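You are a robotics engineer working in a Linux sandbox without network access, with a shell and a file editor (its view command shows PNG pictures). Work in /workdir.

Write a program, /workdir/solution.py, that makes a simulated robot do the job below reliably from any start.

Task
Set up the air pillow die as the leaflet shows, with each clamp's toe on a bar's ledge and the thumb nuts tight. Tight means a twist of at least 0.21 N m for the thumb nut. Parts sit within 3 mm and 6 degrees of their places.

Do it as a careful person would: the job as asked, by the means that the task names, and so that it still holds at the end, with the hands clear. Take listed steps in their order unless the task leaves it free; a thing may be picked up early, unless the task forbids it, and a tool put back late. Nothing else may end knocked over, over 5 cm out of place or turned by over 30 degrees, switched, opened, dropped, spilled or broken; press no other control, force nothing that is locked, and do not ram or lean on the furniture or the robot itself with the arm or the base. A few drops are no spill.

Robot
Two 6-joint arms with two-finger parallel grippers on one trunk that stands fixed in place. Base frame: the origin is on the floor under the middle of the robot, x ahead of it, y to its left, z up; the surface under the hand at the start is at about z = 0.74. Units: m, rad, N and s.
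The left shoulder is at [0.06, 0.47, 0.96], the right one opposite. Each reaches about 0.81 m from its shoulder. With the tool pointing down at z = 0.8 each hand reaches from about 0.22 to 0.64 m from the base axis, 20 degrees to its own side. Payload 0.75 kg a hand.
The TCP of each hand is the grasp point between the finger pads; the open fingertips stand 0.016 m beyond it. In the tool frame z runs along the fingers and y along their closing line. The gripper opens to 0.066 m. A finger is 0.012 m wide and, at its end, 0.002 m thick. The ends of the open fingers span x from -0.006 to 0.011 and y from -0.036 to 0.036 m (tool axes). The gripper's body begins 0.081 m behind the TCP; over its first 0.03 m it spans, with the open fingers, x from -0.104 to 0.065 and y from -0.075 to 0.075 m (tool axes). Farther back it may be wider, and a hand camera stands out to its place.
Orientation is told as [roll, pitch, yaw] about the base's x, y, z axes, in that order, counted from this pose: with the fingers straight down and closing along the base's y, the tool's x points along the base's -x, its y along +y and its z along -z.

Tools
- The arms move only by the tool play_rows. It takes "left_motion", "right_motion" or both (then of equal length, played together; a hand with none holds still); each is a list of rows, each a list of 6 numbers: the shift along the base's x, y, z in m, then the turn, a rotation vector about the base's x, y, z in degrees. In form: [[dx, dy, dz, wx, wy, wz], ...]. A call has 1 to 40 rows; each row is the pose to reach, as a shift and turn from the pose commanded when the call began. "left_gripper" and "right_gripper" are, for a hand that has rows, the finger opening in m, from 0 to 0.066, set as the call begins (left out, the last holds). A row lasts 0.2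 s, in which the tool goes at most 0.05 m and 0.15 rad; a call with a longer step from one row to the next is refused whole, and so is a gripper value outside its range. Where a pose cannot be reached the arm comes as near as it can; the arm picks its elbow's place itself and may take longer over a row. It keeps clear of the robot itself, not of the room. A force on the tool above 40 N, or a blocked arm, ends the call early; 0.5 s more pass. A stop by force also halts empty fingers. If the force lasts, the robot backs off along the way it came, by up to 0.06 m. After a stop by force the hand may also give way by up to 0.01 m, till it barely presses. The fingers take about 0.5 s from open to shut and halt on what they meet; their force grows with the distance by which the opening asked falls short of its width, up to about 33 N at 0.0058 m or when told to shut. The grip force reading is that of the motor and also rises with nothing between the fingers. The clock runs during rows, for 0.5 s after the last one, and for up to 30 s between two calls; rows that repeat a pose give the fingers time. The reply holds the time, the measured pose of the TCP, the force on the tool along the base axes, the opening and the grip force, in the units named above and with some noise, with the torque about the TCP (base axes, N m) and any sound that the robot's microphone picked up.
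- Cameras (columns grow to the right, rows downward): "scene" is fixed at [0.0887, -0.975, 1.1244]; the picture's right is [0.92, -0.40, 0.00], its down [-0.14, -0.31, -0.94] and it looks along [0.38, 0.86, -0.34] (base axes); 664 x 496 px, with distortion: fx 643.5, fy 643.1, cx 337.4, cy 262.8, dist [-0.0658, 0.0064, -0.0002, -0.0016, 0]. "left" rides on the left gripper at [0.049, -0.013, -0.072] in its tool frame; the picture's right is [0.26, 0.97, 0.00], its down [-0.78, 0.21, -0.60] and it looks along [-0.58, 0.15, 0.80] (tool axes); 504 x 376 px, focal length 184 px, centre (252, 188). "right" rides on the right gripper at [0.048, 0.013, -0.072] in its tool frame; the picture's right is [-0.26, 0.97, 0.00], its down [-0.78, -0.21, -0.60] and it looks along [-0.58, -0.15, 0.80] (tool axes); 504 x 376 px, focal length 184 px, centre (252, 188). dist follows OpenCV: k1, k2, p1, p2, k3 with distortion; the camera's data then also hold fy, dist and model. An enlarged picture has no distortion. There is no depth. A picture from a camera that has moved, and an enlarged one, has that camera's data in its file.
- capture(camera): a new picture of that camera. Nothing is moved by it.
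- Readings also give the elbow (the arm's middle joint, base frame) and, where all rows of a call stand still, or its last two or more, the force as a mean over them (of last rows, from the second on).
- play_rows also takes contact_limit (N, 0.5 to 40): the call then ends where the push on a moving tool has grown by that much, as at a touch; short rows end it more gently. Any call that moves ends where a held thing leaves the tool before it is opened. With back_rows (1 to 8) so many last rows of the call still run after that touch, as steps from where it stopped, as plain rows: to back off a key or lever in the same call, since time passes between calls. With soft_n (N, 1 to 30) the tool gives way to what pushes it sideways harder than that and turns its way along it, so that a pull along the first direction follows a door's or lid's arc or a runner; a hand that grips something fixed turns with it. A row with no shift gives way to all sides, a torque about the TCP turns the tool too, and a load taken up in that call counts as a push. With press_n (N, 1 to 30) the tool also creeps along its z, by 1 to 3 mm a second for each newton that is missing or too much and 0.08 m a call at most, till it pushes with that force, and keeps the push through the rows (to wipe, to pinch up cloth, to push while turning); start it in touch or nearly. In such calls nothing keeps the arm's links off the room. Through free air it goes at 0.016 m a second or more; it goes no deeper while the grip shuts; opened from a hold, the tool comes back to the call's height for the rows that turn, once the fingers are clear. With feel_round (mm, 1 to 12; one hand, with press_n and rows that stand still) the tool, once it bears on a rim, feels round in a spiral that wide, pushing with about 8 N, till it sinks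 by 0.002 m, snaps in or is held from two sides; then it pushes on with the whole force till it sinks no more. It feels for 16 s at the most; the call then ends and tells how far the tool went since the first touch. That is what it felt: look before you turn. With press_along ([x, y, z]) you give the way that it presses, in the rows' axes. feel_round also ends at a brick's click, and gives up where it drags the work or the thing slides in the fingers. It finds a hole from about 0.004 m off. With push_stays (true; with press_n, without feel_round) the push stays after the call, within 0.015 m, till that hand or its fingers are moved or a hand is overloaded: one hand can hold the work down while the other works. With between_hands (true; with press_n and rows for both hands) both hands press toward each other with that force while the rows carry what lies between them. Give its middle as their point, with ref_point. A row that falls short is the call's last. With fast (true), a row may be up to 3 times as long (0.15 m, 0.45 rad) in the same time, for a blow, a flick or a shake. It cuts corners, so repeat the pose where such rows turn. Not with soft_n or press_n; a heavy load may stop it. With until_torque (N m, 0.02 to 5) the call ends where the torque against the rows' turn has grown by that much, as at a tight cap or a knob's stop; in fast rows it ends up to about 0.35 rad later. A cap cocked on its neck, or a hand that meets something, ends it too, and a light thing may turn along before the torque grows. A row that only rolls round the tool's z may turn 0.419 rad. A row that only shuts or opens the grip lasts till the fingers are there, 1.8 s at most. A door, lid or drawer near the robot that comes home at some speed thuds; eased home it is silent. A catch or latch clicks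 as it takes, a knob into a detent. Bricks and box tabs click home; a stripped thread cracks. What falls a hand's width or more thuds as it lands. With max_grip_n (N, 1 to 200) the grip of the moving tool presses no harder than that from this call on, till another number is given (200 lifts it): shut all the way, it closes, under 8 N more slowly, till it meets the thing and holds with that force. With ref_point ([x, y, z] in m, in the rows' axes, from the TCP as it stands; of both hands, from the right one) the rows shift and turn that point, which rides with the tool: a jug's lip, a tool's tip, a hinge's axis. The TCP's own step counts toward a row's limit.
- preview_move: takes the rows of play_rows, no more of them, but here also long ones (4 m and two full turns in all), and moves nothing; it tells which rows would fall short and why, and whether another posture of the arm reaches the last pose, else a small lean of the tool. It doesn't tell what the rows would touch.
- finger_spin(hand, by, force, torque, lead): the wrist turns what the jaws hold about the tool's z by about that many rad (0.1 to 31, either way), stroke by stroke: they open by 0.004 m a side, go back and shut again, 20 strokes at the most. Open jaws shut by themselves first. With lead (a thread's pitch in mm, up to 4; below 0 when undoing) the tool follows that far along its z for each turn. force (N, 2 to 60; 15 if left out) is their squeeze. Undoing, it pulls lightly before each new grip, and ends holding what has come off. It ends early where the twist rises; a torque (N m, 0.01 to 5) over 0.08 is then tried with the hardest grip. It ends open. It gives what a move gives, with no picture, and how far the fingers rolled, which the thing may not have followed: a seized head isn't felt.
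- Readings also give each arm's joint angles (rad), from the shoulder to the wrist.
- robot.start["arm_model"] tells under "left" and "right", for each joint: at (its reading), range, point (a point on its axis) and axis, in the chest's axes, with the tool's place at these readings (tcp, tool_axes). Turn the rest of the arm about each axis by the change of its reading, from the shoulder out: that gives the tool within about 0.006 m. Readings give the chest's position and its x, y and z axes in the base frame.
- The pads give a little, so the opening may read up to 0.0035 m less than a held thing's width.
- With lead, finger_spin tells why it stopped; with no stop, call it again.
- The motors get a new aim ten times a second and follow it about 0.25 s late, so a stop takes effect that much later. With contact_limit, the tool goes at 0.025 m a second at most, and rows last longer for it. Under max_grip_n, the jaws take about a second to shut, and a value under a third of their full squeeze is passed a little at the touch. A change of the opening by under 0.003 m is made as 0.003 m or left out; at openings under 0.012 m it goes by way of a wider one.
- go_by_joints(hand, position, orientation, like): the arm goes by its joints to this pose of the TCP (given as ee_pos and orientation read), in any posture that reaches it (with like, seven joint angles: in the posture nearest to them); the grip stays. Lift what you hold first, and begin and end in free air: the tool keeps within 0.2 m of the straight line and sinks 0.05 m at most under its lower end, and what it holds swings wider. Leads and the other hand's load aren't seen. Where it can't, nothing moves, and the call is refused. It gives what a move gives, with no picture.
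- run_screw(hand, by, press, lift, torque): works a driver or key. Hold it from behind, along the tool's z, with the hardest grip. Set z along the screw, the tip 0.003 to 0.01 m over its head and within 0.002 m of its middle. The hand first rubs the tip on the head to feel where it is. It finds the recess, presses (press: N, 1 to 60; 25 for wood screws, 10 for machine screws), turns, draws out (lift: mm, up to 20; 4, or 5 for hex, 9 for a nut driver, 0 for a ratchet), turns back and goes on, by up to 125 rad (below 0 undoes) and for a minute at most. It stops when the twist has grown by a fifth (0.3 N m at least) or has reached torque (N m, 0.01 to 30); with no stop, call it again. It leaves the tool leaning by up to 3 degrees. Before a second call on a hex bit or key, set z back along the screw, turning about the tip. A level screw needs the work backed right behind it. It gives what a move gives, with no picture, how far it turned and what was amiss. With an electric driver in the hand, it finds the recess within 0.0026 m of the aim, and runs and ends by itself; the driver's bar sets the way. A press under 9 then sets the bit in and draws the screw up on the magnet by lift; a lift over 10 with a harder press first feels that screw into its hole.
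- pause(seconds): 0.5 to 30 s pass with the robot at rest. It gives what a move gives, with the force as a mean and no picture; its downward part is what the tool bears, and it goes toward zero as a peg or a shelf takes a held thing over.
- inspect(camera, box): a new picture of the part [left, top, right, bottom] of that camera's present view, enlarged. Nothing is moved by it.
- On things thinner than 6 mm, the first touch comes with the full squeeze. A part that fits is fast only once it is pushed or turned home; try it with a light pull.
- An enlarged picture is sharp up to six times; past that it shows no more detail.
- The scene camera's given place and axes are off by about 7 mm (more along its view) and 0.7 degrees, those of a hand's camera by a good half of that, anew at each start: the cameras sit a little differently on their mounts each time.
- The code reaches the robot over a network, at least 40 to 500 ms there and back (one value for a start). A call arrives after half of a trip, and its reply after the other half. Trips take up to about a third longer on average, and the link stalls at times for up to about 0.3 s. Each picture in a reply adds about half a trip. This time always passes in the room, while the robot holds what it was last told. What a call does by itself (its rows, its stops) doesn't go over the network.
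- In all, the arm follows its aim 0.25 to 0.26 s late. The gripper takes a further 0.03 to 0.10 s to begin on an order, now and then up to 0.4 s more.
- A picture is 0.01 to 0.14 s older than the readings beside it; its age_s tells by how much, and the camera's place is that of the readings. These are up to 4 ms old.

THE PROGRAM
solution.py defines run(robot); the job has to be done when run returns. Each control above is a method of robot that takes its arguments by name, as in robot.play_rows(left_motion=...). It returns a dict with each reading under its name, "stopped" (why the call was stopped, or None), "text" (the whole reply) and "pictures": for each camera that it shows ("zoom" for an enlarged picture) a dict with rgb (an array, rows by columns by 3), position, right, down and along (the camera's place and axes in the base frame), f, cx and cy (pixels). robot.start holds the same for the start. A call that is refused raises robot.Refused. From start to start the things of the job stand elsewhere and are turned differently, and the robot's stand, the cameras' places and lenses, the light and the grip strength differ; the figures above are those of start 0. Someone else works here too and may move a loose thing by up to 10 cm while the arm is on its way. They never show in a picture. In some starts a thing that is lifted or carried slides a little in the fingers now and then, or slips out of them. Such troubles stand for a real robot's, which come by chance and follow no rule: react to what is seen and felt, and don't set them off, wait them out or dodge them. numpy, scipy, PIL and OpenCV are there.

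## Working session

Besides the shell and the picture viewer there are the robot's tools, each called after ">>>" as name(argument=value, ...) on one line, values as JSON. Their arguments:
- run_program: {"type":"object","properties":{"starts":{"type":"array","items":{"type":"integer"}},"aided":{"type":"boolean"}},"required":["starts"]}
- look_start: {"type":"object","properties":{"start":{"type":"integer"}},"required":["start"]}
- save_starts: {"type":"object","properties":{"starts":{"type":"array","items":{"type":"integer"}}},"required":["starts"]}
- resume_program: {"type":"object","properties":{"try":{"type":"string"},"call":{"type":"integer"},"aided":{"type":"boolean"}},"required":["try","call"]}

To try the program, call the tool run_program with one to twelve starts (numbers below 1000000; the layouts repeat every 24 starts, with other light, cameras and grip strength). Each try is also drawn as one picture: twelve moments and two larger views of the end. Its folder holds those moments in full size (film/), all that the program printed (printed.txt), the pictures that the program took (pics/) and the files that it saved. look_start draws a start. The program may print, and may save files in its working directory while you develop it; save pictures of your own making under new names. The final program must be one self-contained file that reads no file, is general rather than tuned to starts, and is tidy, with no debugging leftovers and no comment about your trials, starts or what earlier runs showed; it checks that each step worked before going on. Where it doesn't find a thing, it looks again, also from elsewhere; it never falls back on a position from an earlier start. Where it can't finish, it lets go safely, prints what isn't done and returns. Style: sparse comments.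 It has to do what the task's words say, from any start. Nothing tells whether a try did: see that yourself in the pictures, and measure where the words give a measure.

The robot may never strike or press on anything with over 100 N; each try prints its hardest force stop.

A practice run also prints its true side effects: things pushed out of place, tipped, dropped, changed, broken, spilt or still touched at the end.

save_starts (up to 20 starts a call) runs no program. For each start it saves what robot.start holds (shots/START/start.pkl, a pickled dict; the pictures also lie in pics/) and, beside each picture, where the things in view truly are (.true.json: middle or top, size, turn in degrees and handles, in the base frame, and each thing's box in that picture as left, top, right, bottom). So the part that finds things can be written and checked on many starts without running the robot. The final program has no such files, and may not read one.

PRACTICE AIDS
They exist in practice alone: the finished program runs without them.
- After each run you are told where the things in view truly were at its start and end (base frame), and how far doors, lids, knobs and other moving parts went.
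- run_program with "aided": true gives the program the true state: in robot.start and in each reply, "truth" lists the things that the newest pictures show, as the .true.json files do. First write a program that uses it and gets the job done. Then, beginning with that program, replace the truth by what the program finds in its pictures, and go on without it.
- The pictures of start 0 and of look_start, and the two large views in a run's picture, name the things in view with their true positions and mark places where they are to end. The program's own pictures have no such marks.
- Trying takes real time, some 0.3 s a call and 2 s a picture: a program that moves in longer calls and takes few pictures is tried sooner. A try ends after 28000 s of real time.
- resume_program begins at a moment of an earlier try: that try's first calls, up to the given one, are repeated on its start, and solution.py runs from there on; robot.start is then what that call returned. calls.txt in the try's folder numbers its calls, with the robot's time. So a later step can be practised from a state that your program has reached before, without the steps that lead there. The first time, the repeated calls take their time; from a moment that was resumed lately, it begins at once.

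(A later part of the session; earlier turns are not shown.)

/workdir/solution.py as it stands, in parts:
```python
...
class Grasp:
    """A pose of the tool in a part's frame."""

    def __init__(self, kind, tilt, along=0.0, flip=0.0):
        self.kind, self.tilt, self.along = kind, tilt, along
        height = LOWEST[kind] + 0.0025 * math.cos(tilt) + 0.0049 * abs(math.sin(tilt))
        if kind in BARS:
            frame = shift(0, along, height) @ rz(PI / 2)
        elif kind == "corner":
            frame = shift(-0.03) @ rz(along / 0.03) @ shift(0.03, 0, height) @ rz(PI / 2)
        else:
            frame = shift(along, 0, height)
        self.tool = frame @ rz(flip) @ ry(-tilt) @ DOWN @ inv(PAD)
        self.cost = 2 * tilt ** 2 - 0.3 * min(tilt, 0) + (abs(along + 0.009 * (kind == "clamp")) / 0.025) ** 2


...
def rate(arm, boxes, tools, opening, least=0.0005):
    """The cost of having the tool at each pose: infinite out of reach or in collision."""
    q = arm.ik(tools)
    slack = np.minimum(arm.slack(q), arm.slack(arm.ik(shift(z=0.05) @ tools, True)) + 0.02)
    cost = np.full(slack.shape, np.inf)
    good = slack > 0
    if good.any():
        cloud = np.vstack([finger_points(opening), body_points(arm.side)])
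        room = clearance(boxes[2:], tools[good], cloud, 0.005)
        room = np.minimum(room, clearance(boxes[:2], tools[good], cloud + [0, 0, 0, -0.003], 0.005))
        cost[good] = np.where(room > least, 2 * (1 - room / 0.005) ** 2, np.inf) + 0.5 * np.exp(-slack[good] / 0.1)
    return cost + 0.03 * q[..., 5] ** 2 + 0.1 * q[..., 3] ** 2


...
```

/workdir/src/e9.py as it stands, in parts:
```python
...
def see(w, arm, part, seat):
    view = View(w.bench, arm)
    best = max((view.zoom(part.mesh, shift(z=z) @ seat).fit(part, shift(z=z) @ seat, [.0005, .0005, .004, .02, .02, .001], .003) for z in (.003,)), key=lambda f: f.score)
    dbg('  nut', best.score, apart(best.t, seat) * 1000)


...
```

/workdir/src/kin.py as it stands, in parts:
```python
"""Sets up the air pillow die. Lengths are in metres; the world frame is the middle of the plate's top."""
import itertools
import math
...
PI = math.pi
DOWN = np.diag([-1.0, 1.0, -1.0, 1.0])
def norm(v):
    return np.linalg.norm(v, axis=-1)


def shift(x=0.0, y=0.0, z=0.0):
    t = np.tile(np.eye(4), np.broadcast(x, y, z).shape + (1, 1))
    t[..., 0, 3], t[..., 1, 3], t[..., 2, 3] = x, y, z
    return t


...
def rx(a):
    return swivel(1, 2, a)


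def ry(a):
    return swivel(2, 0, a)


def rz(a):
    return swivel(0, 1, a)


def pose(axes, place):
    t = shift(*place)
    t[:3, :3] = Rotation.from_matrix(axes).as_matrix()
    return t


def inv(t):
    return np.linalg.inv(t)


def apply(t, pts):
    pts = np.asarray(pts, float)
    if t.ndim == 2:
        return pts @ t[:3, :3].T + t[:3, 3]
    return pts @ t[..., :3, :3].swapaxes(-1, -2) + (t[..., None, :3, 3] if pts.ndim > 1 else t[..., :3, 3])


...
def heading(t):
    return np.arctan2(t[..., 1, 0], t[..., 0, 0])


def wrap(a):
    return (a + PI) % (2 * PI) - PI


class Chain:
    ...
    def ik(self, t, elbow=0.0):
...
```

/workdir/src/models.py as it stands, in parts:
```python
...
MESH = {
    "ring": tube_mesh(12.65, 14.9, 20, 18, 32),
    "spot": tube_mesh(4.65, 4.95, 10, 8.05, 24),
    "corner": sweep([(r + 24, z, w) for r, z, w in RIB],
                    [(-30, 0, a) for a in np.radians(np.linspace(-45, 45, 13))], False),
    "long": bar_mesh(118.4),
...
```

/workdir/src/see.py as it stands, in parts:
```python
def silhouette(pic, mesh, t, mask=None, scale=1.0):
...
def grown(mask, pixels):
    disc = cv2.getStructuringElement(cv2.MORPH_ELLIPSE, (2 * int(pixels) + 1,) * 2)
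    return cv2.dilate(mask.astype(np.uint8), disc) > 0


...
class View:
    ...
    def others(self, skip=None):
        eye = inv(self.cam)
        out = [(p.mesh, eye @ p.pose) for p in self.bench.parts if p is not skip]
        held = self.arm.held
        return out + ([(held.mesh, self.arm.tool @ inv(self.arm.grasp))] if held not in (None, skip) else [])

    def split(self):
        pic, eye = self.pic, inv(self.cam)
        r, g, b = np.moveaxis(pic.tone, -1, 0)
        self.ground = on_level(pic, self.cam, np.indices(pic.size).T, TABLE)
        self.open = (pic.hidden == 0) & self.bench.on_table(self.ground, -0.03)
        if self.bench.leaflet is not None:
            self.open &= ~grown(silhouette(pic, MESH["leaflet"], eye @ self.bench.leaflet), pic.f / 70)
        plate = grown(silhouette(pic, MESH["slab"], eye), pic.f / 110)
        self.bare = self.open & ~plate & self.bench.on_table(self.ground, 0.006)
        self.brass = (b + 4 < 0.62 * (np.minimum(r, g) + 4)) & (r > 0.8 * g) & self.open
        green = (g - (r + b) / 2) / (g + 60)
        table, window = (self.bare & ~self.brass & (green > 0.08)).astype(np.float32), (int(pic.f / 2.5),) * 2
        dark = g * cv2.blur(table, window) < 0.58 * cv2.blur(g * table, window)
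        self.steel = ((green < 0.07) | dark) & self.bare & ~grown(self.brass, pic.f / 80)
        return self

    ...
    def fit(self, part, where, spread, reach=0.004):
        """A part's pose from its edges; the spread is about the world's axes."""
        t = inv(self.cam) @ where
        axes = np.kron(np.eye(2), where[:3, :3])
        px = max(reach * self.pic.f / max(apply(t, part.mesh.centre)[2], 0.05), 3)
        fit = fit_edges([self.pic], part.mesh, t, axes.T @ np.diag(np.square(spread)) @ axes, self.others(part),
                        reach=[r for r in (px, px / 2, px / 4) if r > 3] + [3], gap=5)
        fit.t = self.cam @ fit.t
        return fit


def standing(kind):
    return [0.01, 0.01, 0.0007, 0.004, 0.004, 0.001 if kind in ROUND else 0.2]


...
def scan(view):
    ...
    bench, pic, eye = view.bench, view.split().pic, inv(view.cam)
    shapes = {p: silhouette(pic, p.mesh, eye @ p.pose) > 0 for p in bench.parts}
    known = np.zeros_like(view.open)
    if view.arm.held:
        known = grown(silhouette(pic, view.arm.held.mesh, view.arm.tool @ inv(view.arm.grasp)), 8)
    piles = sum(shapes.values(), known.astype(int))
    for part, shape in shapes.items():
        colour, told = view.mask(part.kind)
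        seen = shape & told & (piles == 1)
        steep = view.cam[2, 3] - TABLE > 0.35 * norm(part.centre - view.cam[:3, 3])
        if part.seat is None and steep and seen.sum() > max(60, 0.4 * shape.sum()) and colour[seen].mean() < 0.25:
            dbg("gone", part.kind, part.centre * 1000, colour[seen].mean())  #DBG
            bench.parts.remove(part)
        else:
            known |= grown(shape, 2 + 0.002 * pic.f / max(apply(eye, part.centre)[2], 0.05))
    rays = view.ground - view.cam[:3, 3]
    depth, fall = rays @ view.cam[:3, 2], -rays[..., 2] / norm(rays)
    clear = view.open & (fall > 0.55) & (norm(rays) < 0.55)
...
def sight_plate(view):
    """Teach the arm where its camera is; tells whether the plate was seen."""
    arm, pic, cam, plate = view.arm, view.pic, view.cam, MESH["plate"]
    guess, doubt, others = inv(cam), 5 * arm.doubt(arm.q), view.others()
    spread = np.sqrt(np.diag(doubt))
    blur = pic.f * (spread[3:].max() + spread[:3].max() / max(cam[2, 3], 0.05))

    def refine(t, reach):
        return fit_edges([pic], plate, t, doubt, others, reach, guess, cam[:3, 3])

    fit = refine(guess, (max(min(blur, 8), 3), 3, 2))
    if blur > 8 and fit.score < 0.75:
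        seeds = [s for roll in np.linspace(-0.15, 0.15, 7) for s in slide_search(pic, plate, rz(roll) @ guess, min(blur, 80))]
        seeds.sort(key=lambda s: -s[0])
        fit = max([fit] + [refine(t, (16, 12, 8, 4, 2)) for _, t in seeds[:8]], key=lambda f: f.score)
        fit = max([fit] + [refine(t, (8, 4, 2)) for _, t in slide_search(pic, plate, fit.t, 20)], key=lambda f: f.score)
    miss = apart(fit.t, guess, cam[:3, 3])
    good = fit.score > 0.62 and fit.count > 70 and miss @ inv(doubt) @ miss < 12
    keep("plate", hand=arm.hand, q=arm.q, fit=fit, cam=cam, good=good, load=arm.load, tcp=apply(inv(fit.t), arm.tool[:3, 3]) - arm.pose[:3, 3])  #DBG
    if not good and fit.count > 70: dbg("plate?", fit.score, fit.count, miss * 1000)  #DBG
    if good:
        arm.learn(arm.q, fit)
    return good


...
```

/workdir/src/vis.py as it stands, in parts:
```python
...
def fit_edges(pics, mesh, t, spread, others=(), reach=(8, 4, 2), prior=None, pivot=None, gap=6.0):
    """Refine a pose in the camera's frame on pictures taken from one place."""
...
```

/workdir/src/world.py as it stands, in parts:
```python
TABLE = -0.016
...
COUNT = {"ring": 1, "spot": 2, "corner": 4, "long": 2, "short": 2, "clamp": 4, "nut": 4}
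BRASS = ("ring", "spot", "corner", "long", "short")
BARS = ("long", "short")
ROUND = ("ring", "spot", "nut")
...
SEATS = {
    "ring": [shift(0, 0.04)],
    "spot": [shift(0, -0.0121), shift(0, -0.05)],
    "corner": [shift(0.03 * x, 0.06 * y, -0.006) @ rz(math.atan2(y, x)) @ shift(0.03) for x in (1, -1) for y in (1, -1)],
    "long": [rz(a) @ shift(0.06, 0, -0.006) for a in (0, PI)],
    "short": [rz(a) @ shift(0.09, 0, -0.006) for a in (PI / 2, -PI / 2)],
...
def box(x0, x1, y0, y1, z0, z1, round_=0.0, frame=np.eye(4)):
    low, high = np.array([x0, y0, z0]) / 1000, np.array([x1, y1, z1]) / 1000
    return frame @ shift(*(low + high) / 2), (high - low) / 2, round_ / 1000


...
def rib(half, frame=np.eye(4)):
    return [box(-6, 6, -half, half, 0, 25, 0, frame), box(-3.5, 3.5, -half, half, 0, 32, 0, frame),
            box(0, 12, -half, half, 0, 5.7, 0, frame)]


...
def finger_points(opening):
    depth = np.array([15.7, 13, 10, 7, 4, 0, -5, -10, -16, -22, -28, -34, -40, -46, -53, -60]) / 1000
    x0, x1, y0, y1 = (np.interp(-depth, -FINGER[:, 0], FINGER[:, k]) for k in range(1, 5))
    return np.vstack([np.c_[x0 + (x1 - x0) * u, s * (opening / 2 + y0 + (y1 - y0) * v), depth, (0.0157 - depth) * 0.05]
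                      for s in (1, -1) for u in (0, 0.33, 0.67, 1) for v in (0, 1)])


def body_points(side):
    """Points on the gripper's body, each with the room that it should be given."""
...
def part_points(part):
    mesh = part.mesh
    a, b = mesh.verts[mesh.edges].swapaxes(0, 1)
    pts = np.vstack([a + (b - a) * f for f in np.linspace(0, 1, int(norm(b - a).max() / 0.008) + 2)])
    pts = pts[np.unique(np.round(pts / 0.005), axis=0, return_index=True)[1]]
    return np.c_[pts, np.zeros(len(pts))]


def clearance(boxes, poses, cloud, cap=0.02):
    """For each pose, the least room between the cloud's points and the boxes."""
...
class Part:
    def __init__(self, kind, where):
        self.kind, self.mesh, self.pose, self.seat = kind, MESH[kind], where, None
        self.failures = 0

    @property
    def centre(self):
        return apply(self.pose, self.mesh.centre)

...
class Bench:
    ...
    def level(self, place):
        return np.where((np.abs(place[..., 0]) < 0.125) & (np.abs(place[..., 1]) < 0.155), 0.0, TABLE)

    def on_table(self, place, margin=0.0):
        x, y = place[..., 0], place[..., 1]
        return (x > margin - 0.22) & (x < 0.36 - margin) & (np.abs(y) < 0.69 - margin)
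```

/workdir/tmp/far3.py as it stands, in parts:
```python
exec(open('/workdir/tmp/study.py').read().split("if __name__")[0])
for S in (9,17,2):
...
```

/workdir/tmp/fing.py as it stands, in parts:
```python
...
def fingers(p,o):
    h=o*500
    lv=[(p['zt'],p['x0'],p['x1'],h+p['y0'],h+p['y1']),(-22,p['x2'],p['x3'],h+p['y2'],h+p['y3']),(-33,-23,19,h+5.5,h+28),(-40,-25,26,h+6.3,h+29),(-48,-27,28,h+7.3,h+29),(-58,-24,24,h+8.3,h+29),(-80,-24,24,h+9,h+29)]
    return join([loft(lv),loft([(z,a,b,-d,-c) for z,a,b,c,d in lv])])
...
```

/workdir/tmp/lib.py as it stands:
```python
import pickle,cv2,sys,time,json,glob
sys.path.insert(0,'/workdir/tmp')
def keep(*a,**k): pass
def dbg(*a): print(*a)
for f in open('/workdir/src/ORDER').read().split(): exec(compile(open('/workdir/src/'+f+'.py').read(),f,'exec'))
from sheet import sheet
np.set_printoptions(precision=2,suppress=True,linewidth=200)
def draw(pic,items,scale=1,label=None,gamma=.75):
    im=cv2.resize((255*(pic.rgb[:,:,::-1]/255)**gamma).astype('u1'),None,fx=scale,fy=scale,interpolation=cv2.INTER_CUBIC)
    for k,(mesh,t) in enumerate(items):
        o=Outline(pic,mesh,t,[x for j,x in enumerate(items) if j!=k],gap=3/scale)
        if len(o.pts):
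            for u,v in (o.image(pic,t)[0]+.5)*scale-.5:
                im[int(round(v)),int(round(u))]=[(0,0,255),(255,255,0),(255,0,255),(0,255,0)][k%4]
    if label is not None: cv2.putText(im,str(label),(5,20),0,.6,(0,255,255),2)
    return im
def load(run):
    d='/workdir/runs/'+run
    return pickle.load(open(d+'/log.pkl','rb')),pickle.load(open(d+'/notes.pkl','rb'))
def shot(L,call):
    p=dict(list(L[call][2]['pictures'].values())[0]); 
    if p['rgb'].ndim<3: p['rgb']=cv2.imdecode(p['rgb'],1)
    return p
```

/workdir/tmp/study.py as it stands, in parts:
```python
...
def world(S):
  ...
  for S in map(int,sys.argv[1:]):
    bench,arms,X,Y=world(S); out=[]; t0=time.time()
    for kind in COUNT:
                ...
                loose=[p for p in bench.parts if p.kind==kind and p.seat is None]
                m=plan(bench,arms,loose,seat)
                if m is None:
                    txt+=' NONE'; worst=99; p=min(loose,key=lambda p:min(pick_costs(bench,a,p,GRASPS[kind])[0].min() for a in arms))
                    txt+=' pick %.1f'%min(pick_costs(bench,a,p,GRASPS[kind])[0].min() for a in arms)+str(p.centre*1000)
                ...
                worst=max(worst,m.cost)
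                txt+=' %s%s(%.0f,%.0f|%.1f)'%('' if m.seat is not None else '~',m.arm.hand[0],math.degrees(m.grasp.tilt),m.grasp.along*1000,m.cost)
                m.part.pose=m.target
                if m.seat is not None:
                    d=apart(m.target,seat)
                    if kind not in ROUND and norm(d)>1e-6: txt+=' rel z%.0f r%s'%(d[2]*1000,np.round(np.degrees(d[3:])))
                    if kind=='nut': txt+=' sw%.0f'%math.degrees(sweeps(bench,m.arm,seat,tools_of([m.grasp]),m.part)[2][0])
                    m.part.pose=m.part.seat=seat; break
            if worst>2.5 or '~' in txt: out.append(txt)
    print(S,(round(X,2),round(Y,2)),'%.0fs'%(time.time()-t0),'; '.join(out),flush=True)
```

```bash
cd /workdir; python - <<'E'
s=open('src/world.py').read()
s=s.replace("box(-6, 6, -half, half, 0, 25, 0, frame), box(-3.5, 3.5, -half, half, 0, 32, 0, frame)","box(-6, 6, -half, half, 0, 24.5, 0, frame), box(-2.5, 2.5, -half, half, 0, 32, 0, frame)")
s=s.replace("        self.failures = 0\n","        self.failures, self.tight = 0, False\n")
open('src/world.py','w').write(s)
s=open('src/see.py').read()
s=s.replace('''        """A part's pose from its edges; the spread is about the world's axes."""''','''        """A part's pose from its edges; the spread (or covariance) is about the world's axes."""''')
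s=s.replace('''        fit = fit_edges([self.pic], part.mesh, t, axes.T @ np.diag(np.square(spread)) @ axes, self.others(part),''','''        cover = spread if np.ndim(spread) == 2 else np.diag(np.square(spread))
        fit = fit_edges([self.pic], part.mesh, t, axes.T @ cover @ axes, self.others(part),''')
s=s.replace("[0.01, 0.01, 0.0007, 0.004","[0.01, 0.01, 0.0004, 0.004")
s=s.replace('''        seen = shape & told & (piles == 1)
''','''        seen = shape & told & (piles == 1) & (~view.plate_mask | (part.pose[2, 3] > TABLE / 2))
''')
s=s.replace('''        plate = grown(silhouette(pic, MESH["slab"], eye), pic.f / 110)
        self.bare = self.open & ~plate &''','''        self.plate_mask = grown(silhouette(pic, MESH["slab"], eye), pic.f / 110)
        self.bare = self.open & ~self.plate_mask &''')
s=s.replace("    good = fit.score > 0.62 and fit.count > 70 and miss @ inv(doubt) @ miss < 12\n","    chi = miss @ inv(doubt) @ miss\n    good = fit.count > 70 and (fit.score > 0.62 and chi < 12 or fit.score > 0.5 and chi < 3 and blur < 8)\n")
open('src/see.py','w').write(s)
E
cat > src/plan.py <<'E'


WIDTH = {"ring": 0.04, "spot": 0.02, "corner": 0.012, "long": 0.012, "short": 0.012, "clamp": 0.024, "nut": 0.027}
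MASS = {"ring": 0.13, "spot": 0.05, "corner": 0.15, "long": 0.38, "short": 0.19, "clamp": 0.07, "nut": 0.05}
LOWEST = {"ring": 0.009, "spot": 0.009, "corner": 0.012, "long": 0.01, "short": 0.01, "clamp": 0.002, "nut": 0.0035}
# How far above its seat a part first meets what guides it.
ENTRY = {"ring": 0.007, "spot": 0.009, "corner": 0.006, "long": 0.032, "short": 0.032, "clamp": 0.016, "nut": 0.0057}
PAD = shift(0.0033, 0, 0.0132)
CIRCLE = np.arange(180) * PI / 90
TILTS = np.radians([0, 10, 18, 25, 31, 36, 40, 43, 46, 48, 50, -10, -18, -25, -31, -36, -40, -43])


class Grasp:
    """A pose of the tool in a part's frame."""

    def __init__(self, kind, tilt, along=0.0, flip=0.0, lift=0.0):
        self.tilt, self.along = tilt, along  #DBG
        height = LOWEST[kind] + lift + 0.0025 * math.cos(tilt) + 0.0049 * abs(math.sin(tilt))
        if kind in BARS:
            frame = shift(0, along, height) @ rz(PI / 2)
        elif kind == "corner":
            frame = shift(-0.03) @ rz(along / 0.03) @ shift(0.03, 0, height) @ rz(PI / 2)
        else:
            frame = shift(along, 0, height)
        self.tool = frame @ rz(flip) @ ry(-tilt) @ DOWN @ inv(PAD)
        scale = {"nut": 0.004, "corner": 0.016}.get(kind, 0.025)
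        self.cost = 2 * tilt ** 2 - 0.3 * min(tilt, 0) + ((along + 0.009 * (kind == "clamp")) / scale) ** 2 + 150 * lift


def grasps(kind):
    along = {"long": (0, 10, -10, 20, -20, 30, -30), "short": (0, 10, -10, 18, -18), "corner": (0, 7, -7, 14, -14),
             "clamp": (-9, -13, -6, -3, 1), "nut": (0, -2)}.get(kind, (0,))
    return [Grasp(kind, tilt, a / 1000, flip) for tilt in TILTS for a in along for flip in (0, PI)[:1 + (kind not in ROUND)]]


GRASPS = {kind: grasps(kind) for kind in COUNT}
TURNING = [Grasp("nut", tilt, along, 0, lift) for tilt in TILTS for along in (0, -0.002) for lift in (0, 0.002, 0.004)]


def tools_of(chosen):
    return np.array([g.tool for g in chosen])[:, None]


def rate(arm, boxes, tools, opening, least=0.0005):
    """The cost of having the tool at each pose: infinite out of reach or in collision."""
    q = arm.ik(tools)
    slack = arm.slack(q)
    cost = np.full(slack.shape, np.inf)
    good = (slack > 0) & (arm.slack(arm.ik(shift(z=0.05) @ tools, True)) > -0.02)
    if good.any():
        cloud = np.vstack([finger_points(opening), body_points(arm.side)])
        room = clearance(boxes[2:], tools[good], cloud, 0.005)
        room = np.minimum(room, clearance(boxes[:2], tools[good], cloud + [0, 0, 0, -0.003], 0.005))
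        cost[good] = np.where(room > least, 2 * (1 - room / 0.005) ** 2, np.inf) + 0.6 * np.exp(-slack[good] / 0.08)
    return cost + 0.03 * q[..., 5] ** 2 + 0.1 * q[..., 3] ** 2


def pick_costs(bench, arm, part):
    """For each grasp its cost, the part's pose once gripped, and the opening to come with.

    A part whose sides cannot be met squarely is turned by the closing fingers.
    """
    kind, boxes, tools = part.kind, bench.boxes(part), tools_of(GRASPS[part.kind])
    pads, own = shift(*(tools @ PAD)[..., :3, 3].transpose(2, 0, 1)), [g.cost for g in GRASPS[kind]]
    best, sources, openings = np.full(len(tools), np.inf), np.tile(np.eye(4), (len(tools), 1, 1)), np.zeros(len(tools))
    for twist in np.radians([0] if kind in ROUND else [0, 12, 22, 32, 42, 52, 60]):
        extra = 1.2 * (twist > 0) + 3 * twist ** 2
        if best.min() < extra:
            break
        poses = part.pose @ (rz(CIRCLE[None, ::3]).repeat(len(tools), 0) if kind in ROUND
                             else pads @ rz(np.unique([twist, -twist])) @ inv(pads))
        opening = min(WIDTH[kind] / math.cos(twist) + 0.012 + 0.028 * math.tan(twist), 0.066)
        cost = rate(arm, boxes, poses @ tools, opening)
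        good = np.isfinite(cost)
        cloud = np.vstack([finger_points(opening) + [0, 0, 0, 0.001], body_points(arm.side)])
        clear = clearance(part.boxes(), (poses @ tools)[good], cloud) > 0
        if twist:
            clear &= clearance(boxes[1:], poses[good], part_points(part)) > 0.004
        cost[good] += np.where(clear, extra, np.inf)
        k = np.flatnonzero(cost.min(1) + own < best)
        best[k], sources[k], openings[k] = (cost.min(1) + own)[k], poses[k, cost.argmin(1)[k]], opening
    return best + part.failures, sources, openings


def releases(kind):
    """Poses about its seat in which a part may be let go, to drop home from there, and what each costs."""
    if kind in BARS:
        lean = np.radians([0, 3, -3, 6, -6, 9, -9, 12, -12, -15])
        poses = shift(0.003, 0, 0.003 * (lean != 0) + 0.009 * np.abs(np.sin(lean))) @ ry(lean) @ shift(-0.003, 0, -0.003 * (lean != 0))
        return poses, 0.5 * (lean != 0) + 40 * lean ** 2
    if kind == "clamp":
        height, lean, yaw = np.array([(0, 0, 0), (2.5, 0, 0), (7, 0, 0), (12, 0, 0)] + [
            (h, s * a, s * y) for s in (1, -1) for h, a, y in
            ((7, 6, 0), (12, 6, 0), (7, 0, 12), (7, 0, 18), (12, 0, 12), (12, 0, 16), (12, 0, 20), (12, 0, 25))]).T
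        lean, yaw = np.radians([lean, yaw])
        return shift(z=height / 1000) @ rz(yaw) @ rx(lean), 0.12 * height + 4 * np.abs(lean) + 2 * (yaw != 0) + np.abs(yaw)
    return rz(CIRCLE[::3] if kind in ROUND else np.zeros(1)), 0.0


def sweeps(arm, boxes, seat, tools):
    """For each grasp of a nut on its stud: the cost of its best clockwise stroke, where that begins, and its length."""
    poses = seat @ rz(CIRCLE) @ tools
    cost = rate(arm, boxes, poses, WIDTH["nut"] + 0.008)
    roll = arm.ik(poses)[..., 5]
    cost[np.abs(roll - np.roll(roll, 1, 1)) > 1] = np.inf
    worst, best, out = cost, np.full(len(cost), np.inf), np.zeros((2, len(cost)))
    for k in range(1, len(CIRCLE)):
        worst = np.maximum(worst, np.roll(cost, k, 1))
        total = worst.min(1) + 2 / CIRCLE[k]
        better = (total < best) & (k > 8)
        best[better], out[0, better], out[1, better] = total[better], CIRCLE[worst.argmin(1)][better], CIRCLE[k]
    return best, *out


def seat_costs(arm, boxes, kind, seat, tools):
    """For each grasp its cost at a seat, and the pose in which the part is let go."""
    if kind == "nut":
        seat = seat @ shift(z=ENTRY[kind] - 0.0005)
        cost, begin, _ = sweeps(arm, boxes, seat, tools)
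        return cost / 2, seat @ rz(begin)
    poses, extra = releases(kind)
    cost = rate(arm, boxes, seat @ poses @ tools, WIDTH[kind] + 0.005) + extra
    return cost.min(1), seat @ poses[cost.argmin(1)]


def best_few(cost, count=6):
    return [k for k in np.argsort(cost)[:count] if np.isfinite(cost[k])]


class Move:
    """One carry; `seated` tells whether it ends at the seat or on the table."""

    def __init__(self, cost, arm, part, target, seated, grasp=None, source=None, opening=None):
        self.cost, self.arm, self.part, self.target, self.seated = cost, arm, part, target, seated
        self.grasp, self.source, self.opening = grasp, source, opening


class Plan:
    """The ways of bringing a part to a seat: at once, or by setting it down to take it afresh."""

    def __init__(self, bench, arms, part, seat):
        self.bench, self.arms, self.part, self.seat = bench, arms, part, seat
        self.boxes, self.options = bench.boxes(part), GRASPS[part.kind]

    @functools.cached_property
    def ends(self):
        return {arm: seat_costs(arm, self.boxes, self.part.kind, self.seat, tools_of(self.options)) for arm in self.arms}

    @functools.cached_property
    def stops(self):
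        """Free poses on the table, each with the cost of going on from there."""
        part, bench, cloud = self.part, self.bench, part_points(self.part)
        cells = np.array([(x, y, TABLE) for x in np.arange(-0.172, 0.13, 0.043) for y in np.arange(-0.4, 0.41, 0.04)])
        cells = cells[clearance(self.boxes[1:], shift(*cells.T), np.array([[0, 0, 0.008, 0]]), 0.04) > 0.03]
        cells = cells[np.argsort(norm(cells - [-0.17, 0, 0]))[:20]]
        poses = shift(*cells.T)[:, None] @ rz(CIRCLE[::10]) @ shift(*-part.mesh.centre[:2])
        room = clearance(self.boxes[1:], poses, cloud, 0.025)
        good = (room > 0.008) & bench.on_table(apply(poses, cloud[:, :3]), 0.012).all(-1)
        onward = np.full(room.shape, 50.0)
        for arm in self.arms:
            cost = self.ends[arm][0] + [g.cost for g in self.options]
            for k in best_few(cost):
                tools = poses[good] @ self.options[k].tool
                onward[good] = np.minimum(onward[good], rate(arm, self.boxes, tools, WIDTH[part.kind] + 0.016) + cost[k])
        if part.kind in ROUND:
            onward = onward.min(1, keepdims=True)
        return poses[good], (onward + 1.2 + 20 * (0.025 - room))[good]

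    def relay(self, arm, tool):
        poses, onward = self.stops
        cost = rate(arm, self.boxes, poses @ tool, WIDTH[self.part.kind] + 0.012) + onward
        return [Move(cost[k], arm, self.part, poses[k], False) for k in best_few(cost, 1)]

    def least(self):
        """No way round by the table costs less than this."""
        return 1.2 + min((cost + [g.cost for g in self.options]).min() for cost, _ in self.ends.values())

    def from_table(self, bound=np.inf):
        picks, moves = {arm: pick_costs(self.bench, arm, self.part) for arm in self.arms}, []
        for arm, (cost, sources, openings) in picks.items():
            total, targets = cost + self.ends[arm][0], self.ends[arm][1]
            moves += [Move(total[k], arm, self.part, targets[k], True, self.options[k], sources[k], openings[k])
                      for k in best_few(total, 1)]
        for arm, (cost, sources, openings) in picks.items():
            for k in best_few(cost):
                if cost[k] + self.least() + 0.2 < min([bound] + [m.cost for m in moves]):
                    moves += [Move(m.cost + cost[k], arm, self.part, m.target, False, self.options[k], sources[k], openings[k])
                              for m in self.relay(arm, self.options[k].tool)]
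        return min((m for m in moves if m.cost < min(bound, 50)), key=lambda m: m.cost, default=None)

    def from_hand(self, arm, may_seat=True):
        cost, targets = seat_costs(arm, self.boxes, self.part.kind, self.seat, arm.grasp[None, None])
        moves = [Move(cost[0], arm, self.part, targets[0], True)] if may_seat and np.isfinite(cost[0]) else []
        if not moves or cost[0] > self.least():
            moves += self.relay(arm, arm.grasp)
        return min(moves, key=lambda m: m.cost, default=None)


def choose(bench, arms, parts, seat):
    """The cheapest first move over all the parts that could fill a seat."""
    best, shared = None, None
    for part in sorted(parts, key=lambda p: norm(p.centre - seat[:3, 3])):
        plan = Plan(bench, arms, part, seat)
        if shared and bench.level(part.centre) == TABLE:
            plan.ends = shared
        best = plan.from_table(best.cost if best else np.inf) or best
        shared = plan.ends if bench.level(part.centre) == TABLE else shared
    return best
E
sed -i 's/^import itertools$/import functools\nimport itertools/' src/kin.py
python - <<'E'
s=open('/workdir/tmp/study.py').read()
s=s.replace("m=plan(bench,arms,loose,seat)","m=choose(bench,arms,loose,seat)").replace("pick_costs(bench,a,p,GRASPS[kind])","pick_costs(bench,a,p)")
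s=s.replace("'' if m.seat is not None else '~'","'' if m.seated else '~'").replace("if m.seat is not None:","if m.seated:")
s=s.replace("                m.part.pose=m.target\n","                tw=math.degrees(wrap(heading(m.source)-heading(m.part.pose)))\n                if kind not in ROUND and abs(tw)>1: txt+=' TW%.0f'%tw\n                m.part.pose=m.target\n")
s=s.replace("""if kind=='nut': txt+=' sw%.0f'%math.degrees(sweeps(bench,m.arm,seat,tools_of([m.grasp]),m.part)[2][0])""","""if kind=='nut':
                        o=[(c[k]+TURNING[k].cost,a.hand[0],math.degrees(TURNING[k].tilt),math.degrees(sp[k])) for a in arms for c,b,sp in [sweeps(a,bench.boxes(m.part),seat,tools_of(TURNING))] for k in range(len(c))]
                        txt+=' turn %.1f %s t%.0f sw%.0f'%min(o); worst=max(worst,min(o)[0])""")
s=s.replace("if worst>2.5 or '~' in txt: out.append(txt)","if worst>3.2 or 'TW' in txt or 'rel' in txt: out.append(txt)\n            relays+=txt.count('~')").replace("out=[]; t0","relays=0; out=[]; t0").replace("'%.0fs'%(time.time()-t0),","'%.0fs'%(time.time()-t0),'relays',relays,")
open('/workdir/tmp/study.py','w').write(s)
E
export OMP_NUM_THREADS=1 OPENBLAS_NUM_THREADS=1; (python tmp/study.py 0 1 2 3 4 5 6 7 8 9 10 11 > tmp/s1.txt 2>&1 &) ; python tmp/study.py 12 13 14 15 16 17 18 19 20 21 22 23 >tmp/s2.txt 2>&1; sleep 20; cat tmp/s1.txt tmp/s2.txt
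```

```text
0 (0.47, -0.05) 23s relays 4 
1 (0.42, 0.1) 31s relays 3 
2 (0.52, 0) 16s relays 4 long0 l(-36,10|3.4) rel z1 r[ 0. -9.  0.]; clamp0 r(43,-3|6.4) rel z12 r[ 0.  0. 25.]; nut0 r(48,0|3.4) turn 5.7 r t48 sw40
3 (0.52, -0.05) 17s relays 6 corner2 ~l(40,-14|4.0) r(18,0|0.3); corner3 l(43,-7|4.3) TW32; clamp0 r(36,-6|2.8) rel z7 r[6. 0. 0.]; nut0 r(36,0|2.2) turn 3.4 r t40 sw64
4 (0.42, -0.1) 22s relays 3 corner3 l(43,0|4.9) TW42; long1 r(-18,-10|2.3) TW22
5 (0.52, 0.05) 18s relays 6 corner2 l(36,-7|5.2) TW-52; corner3 ~l(-43,-7|8.6) TW-60 l(18,0|0.4); long1 l(31,0|3.9) TW-42; clamp0 l(46,-9|3.6) rel z12 r[0. 0. 0.]; clamp3 ~r(36,-13|5.1) TW-32 r(10,-9|0.3); nut0 ~r(0,0|3.4) l(36,0|2.2) turn 3.5 l t40 sw64
6 (0.52, 0.1) 18s relays 7 corner2 l(31,7|3.1) TW22; corner3 l(25,0|3.7) TW42
7 (0.47, -0.05) 20s relays 5 short1 ~l(40,0|5.5) TW-42 r(0,0|0.0)
8 (0.47, 0.05) 21s relays 4 
9 (0.57, 0.05) 16s relays 10 corner3 ~l(43,14|6.0) TW12 l(25,0|0.8); long0 l(36,20|5.5) rel z2 r[  0. -15.   0.]; clamp0 ~r(0,-9|7.7) l(46,-3|6.4) rel z12 r[  0.   0. -25.]; nut0 ~r(0,0|5.5) l(48,-2|4.3) turn 7.2 l t48 sw28
10 (0.47, 0) 21s relays 4 clamp0 r(36,-6|2.8) rel z7 r[6. 0. 0.]
11 (0.42, 0.1) 27s relays 4 short1 ~l(43,18|4.0) l(0,0|0.2)
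12 (0.52, -0.05) 20s relays 3 clamp0 r(36,-6|2.7) rel z7 r[6. 0. 0.]; clamp3 ~r(40,-13|5.2) TW32 r(0,-9|0.1); nut0 r(36,0|2.2) turn 3.4 r t40 sw64
13 (0.52, 0) 17s relays 4 corner3 l(36,0|4.9) TW52; long0 l(-40,10|3.5) rel z1 r[ 0. -9.  0.]; clamp0 r(43,-3|6.1) rel z12 r[ 0.  0. 25.]; nut0 r(48,0|3.3) turn 5.6 r t48 sw42
14 (0.47, -0.1) 20s relays 3 clamp3 r(31,-9|4.1) TW-42
15 (0.47, 0) 21s relays 5 corner3 ~l(31,7|4.6) TW-32 r(0,0|0.1); clamp0 r(36,-6|2.9) rel z7 r[6. 0. 0.]
16 (0.47, 0.05) 22s relays 4 corner1 ~l(31,14|4.8) TW12 r(18,0|0.3); corner2 l(40,0|4.4) TW-42; corner3 l(36,7|5.3) TW52
17 (0.57, -0.05) 12s relays 6 corner3 ~l(36,0|5.2) TW-42 r(0,0|0.2); long0 NONE pick 0.0[-130.  312.    0.]; clamp0 r(46,-3|6.5) rel z12 r[ 0.  0. 25.]; nut0 r(48,-2|4.3) turn 7.1 r t48 sw28
18 (0.42, -0.1) 23s relays 2 corner3 r(18,14|3.4) TW12; short1 ~l(-25,-10|3.8) TW22 r(0,0|0.1)
19 (0.42, 0.05) 27s relays 4 long1 l(-18,0|2.1) TW22; clamp3 r(31,-9|2.4) TW-12
20 (0.52, 0) 18s relays 4 long0 l(-36,10|3.4) rel z1 r[ 0. -9.  0.]; short1 ~l(43,0|7.2) TW52 r(10,0|0.2); clamp0 r(43,-3|6.0) rel z12 r[ 0.  0. 25.]; clamp3 r(25,-13|3.8) TW-42; nut0 r(48,0|3.4) turn 5.6 l t48 sw42
21 (0.47, -0.05) 23s relays 6 short1 ~l(25,0|3.6) TW22 r(0,0|0.0)
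22 (0.52, -0.05) 16s relays 5 long1 l(31,0|2.9) TW22; clamp0 r(36,-6|2.8) rel z7 r[6. 0. 0.]; nut0 r(36,0|2.2) turn 3.4 r t40 sw64
23 (0.42, -0.1) 23s relays 2 corner3 r(40,7|3.6) TW-22; long1 l(25,0|3.5) TW-42
```

```bash
cd /workdir; cat > tmp/far4.py <<'E'
exec(open('/workdir/tmp/study.py').read().split("if __name__")[0])
for S in (9,17):
    bench,arms,X,Y=world(S); bench.parts=[p for p in bench.parts if p.kind in('clamp','nut','short')]
    for k in BRASS[:3]:
        for s in SEATS[k]:
            p=Part(k,s); p.seat=s; bench.parts.append(p)
    seat=SEATS['long'][0]; arm=min(arms,key=lambda a:norm((seat[:3,3]-a.shoulder)[:2])); sd=arm.side
    fp,bp=finger_points(.017),body_points(arm.side)
    gs=[Grasp('long',math.radians(t),a/1000,f) for t in (25,31,36,40,43,46,48,-31,-36,-40,-43) for a in (0,10,20,30,35,-10,-20,-30,-35) for f in (0,PI)]; T=tools_of(gs)[:,0]
    print(S,arm.hand,(X,Y))
    for l in (9,12,15,18,21):
        lean=-math.radians(l)
        tools=seat@shift(0.003, 0, 0.003+0.009*abs(math.sin(lean)))@ry(lean)@shift(-0.003,0,-0.003)@T
        s=arm.slack(arm.ik(tools)); c=clearance(bench.boxes(),tools,fp); b=clearance(bench.boxes(),tools,bp); sc=np.where(s>.0,np.minimum(c,b),-1)
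        for k in np.argsort(-sc)[:3]:
            if sc[k]>-1: print('  lean',l,'fing %.1f body %.1f slack %.0f tilt %.0f along %.0f'%(c[k]*1000,b[k]*1000,s[k]*1000,math.degrees(gs[k].tilt),gs[k].along*1000),arm.ik(tools[k]))
    print([(p.kind,p.centre*1000) for p in bench.parts if p.seat is None], bench.leaflet[:3,3])
E
python tmp/far4.py
```

```text
9 left (0.57, 0.05)
  lean 12 fing 2.1 body 15.6 slack 10 tilt 36 along 35 [-0.46  1.21  0.61 -0.6   0.94  1.45]
  lean 12 fing 1.8 body 11.3 slack 3 tilt 40 along 30 [-0.45  1.22  0.62 -0.7   0.92  1.53]
  lean 12 fing 1.7 body 9.9 slack 4 tilt -40 along 30 [-0.44  1.22  0.64 -0.71  0.91 -1.59]
  lean 15 fing 2.7 body 6.8 slack 22 tilt -36 along 20 [-0.48  1.2   0.65 -0.6   0.86 -1.67]
  lean 15 fing 2.7 body 12.6 slack 4 tilt -31 along 20 [-0.5   1.22  0.58 -0.45  0.9  -1.8 ]
  lean 15 fing 2.7 body 20.0 slack 9 tilt 25 along 35 [-0.52  1.21  0.55 -0.31  0.96  1.23]
  lean 18 fing 2.3 body 16.6 slack 55 tilt 25 along 30 [-0.54  1.17  0.65 -0.29  0.86  1.24]
  lean 18 fing 2.3 body 16.1 slack 73 tilt 25 along 35 [-0.53  1.15  0.69 -0.3   0.84  1.26]
  lean 18 fing 2.3 body 10.9 slack 85 tilt 31 along 30 [-0.51  1.14  0.74 -0.47  0.79  1.41]
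  lean 21 fing 2.0 body 11.3 slack 120 tilt 25 along 35 [-0.54  1.1   0.79 -0.29  0.74  1.28]
  lean 21 fing 2.0 body 6.4 slack 138 tilt 31 along 35 [-0.51  1.08  0.86 -0.5   0.68  1.47]
  lean 21 fing 1.9 body 3.3 slack 128 tilt -31 along 30 [-0.51  1.09  0.85 -0.5   0.68 -1.66]
[('clamp', array([ -10.  , -458.  ,  -11.05])), ('short', array([-167.,  377.,    0.])), ('clamp', array([ -95.  , -229.  ,  -11.05])), ('clamp', array([ -12.  , -182.  ,  -11.05])), ('short', array([-142.,  290.,    0.])), ('clamp', array([ -84.  , -319.  ,  -11.05])), ('nut', array([-185., -325.,   -9.])), ('nut', array([  49.2 , -262.29,   -9.  ])), ('nut', array([-177.86, -247.43,   -9.  ])), ('nut', array([  89.12, -324.74,   -9.  ]))] [ 0.26  0.07 -0.02]
17 right (0.57, -0.05)
  lean 12 fing 2.1 body 15.6 slack 12 tilt 36 along -35 [ 0.46  1.21  0.61  0.6   0.94 -1.45]
  lean 12 fing 1.8 body 11.3 slack 4 tilt 40 along -30 [ 0.45  1.22  0.62  0.7   0.92 -1.53]
  lean 12 fing 1.7 body 9.9 slack 6 tilt -40 along -30 [0.44 1.22 0.64 0.71 0.91 1.59]
  lean 15 fing 2.7 body 6.8 slack 24 tilt -36 along -20 [0.48 1.2  0.65 0.6  0.86 1.67]
  lean 15 fing 2.7 body 12.6 slack 6 tilt -31 along -20 [0.5  1.22 0.58 0.45 0.9  1.8 ]
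  lean 15 fing 2.7 body 20.0 slack 10 tilt 25 along -35 [ 0.52  1.21  0.55  0.31  0.96 -1.23]
  lean 18 fing 2.4 body 11.6 slack 11 tilt -40 along 0 [0.5  1.21 0.67 0.7  0.78 1.57]
  lean 18 fing 2.4 body 2.6 slack 42 tilt -40 along -10 [0.48 1.18 0.73 0.73 0.77 1.52]
  lean 18 fing 2.4 body 4.5 slack 8 tilt -43 along 0 [0.48 1.21 0.68 0.79 0.78 1.48]
  lean 21 fing 2.0 body 9.1 slack 52 tilt -40 along 0 [0.5  1.17 0.76 0.73 0.7  1.49]
  lean 21 fing 2.0 body 3.3 slack 46 tilt -43 along 0 [0.49 1.18 0.77 0.84 0.7  1.39]
  lean 21 fing 2.0 body 11.3 slack 53 tilt -36 along 0 [0.52 1.17 0.73 0.59 0.71 1.62]
[('clamp', array([-175.  ,   -5.  ,  -11.05])), ('short', array([-150.,  188.,    0.])), ('clamp', array([ -23.  , -388.  ,  -11.05])), ('clamp', array([-101.  , -289.  ,  -11.05])), ('short', array([-69., 194.,   0.])), ('clamp', array([  45.  , -459.  ,  -11.05])), ('nut', array([ 171., -411.,   -9.])), ('nut', array([ 136.29, -469.7 ,   -9.  ])), ('nut', array([  35.67, -309.38,   -9.  ])), ('nut', array([ 169.51, -251.82,   -9.  ]))] [ 0.2   0.09 -0.02]
```

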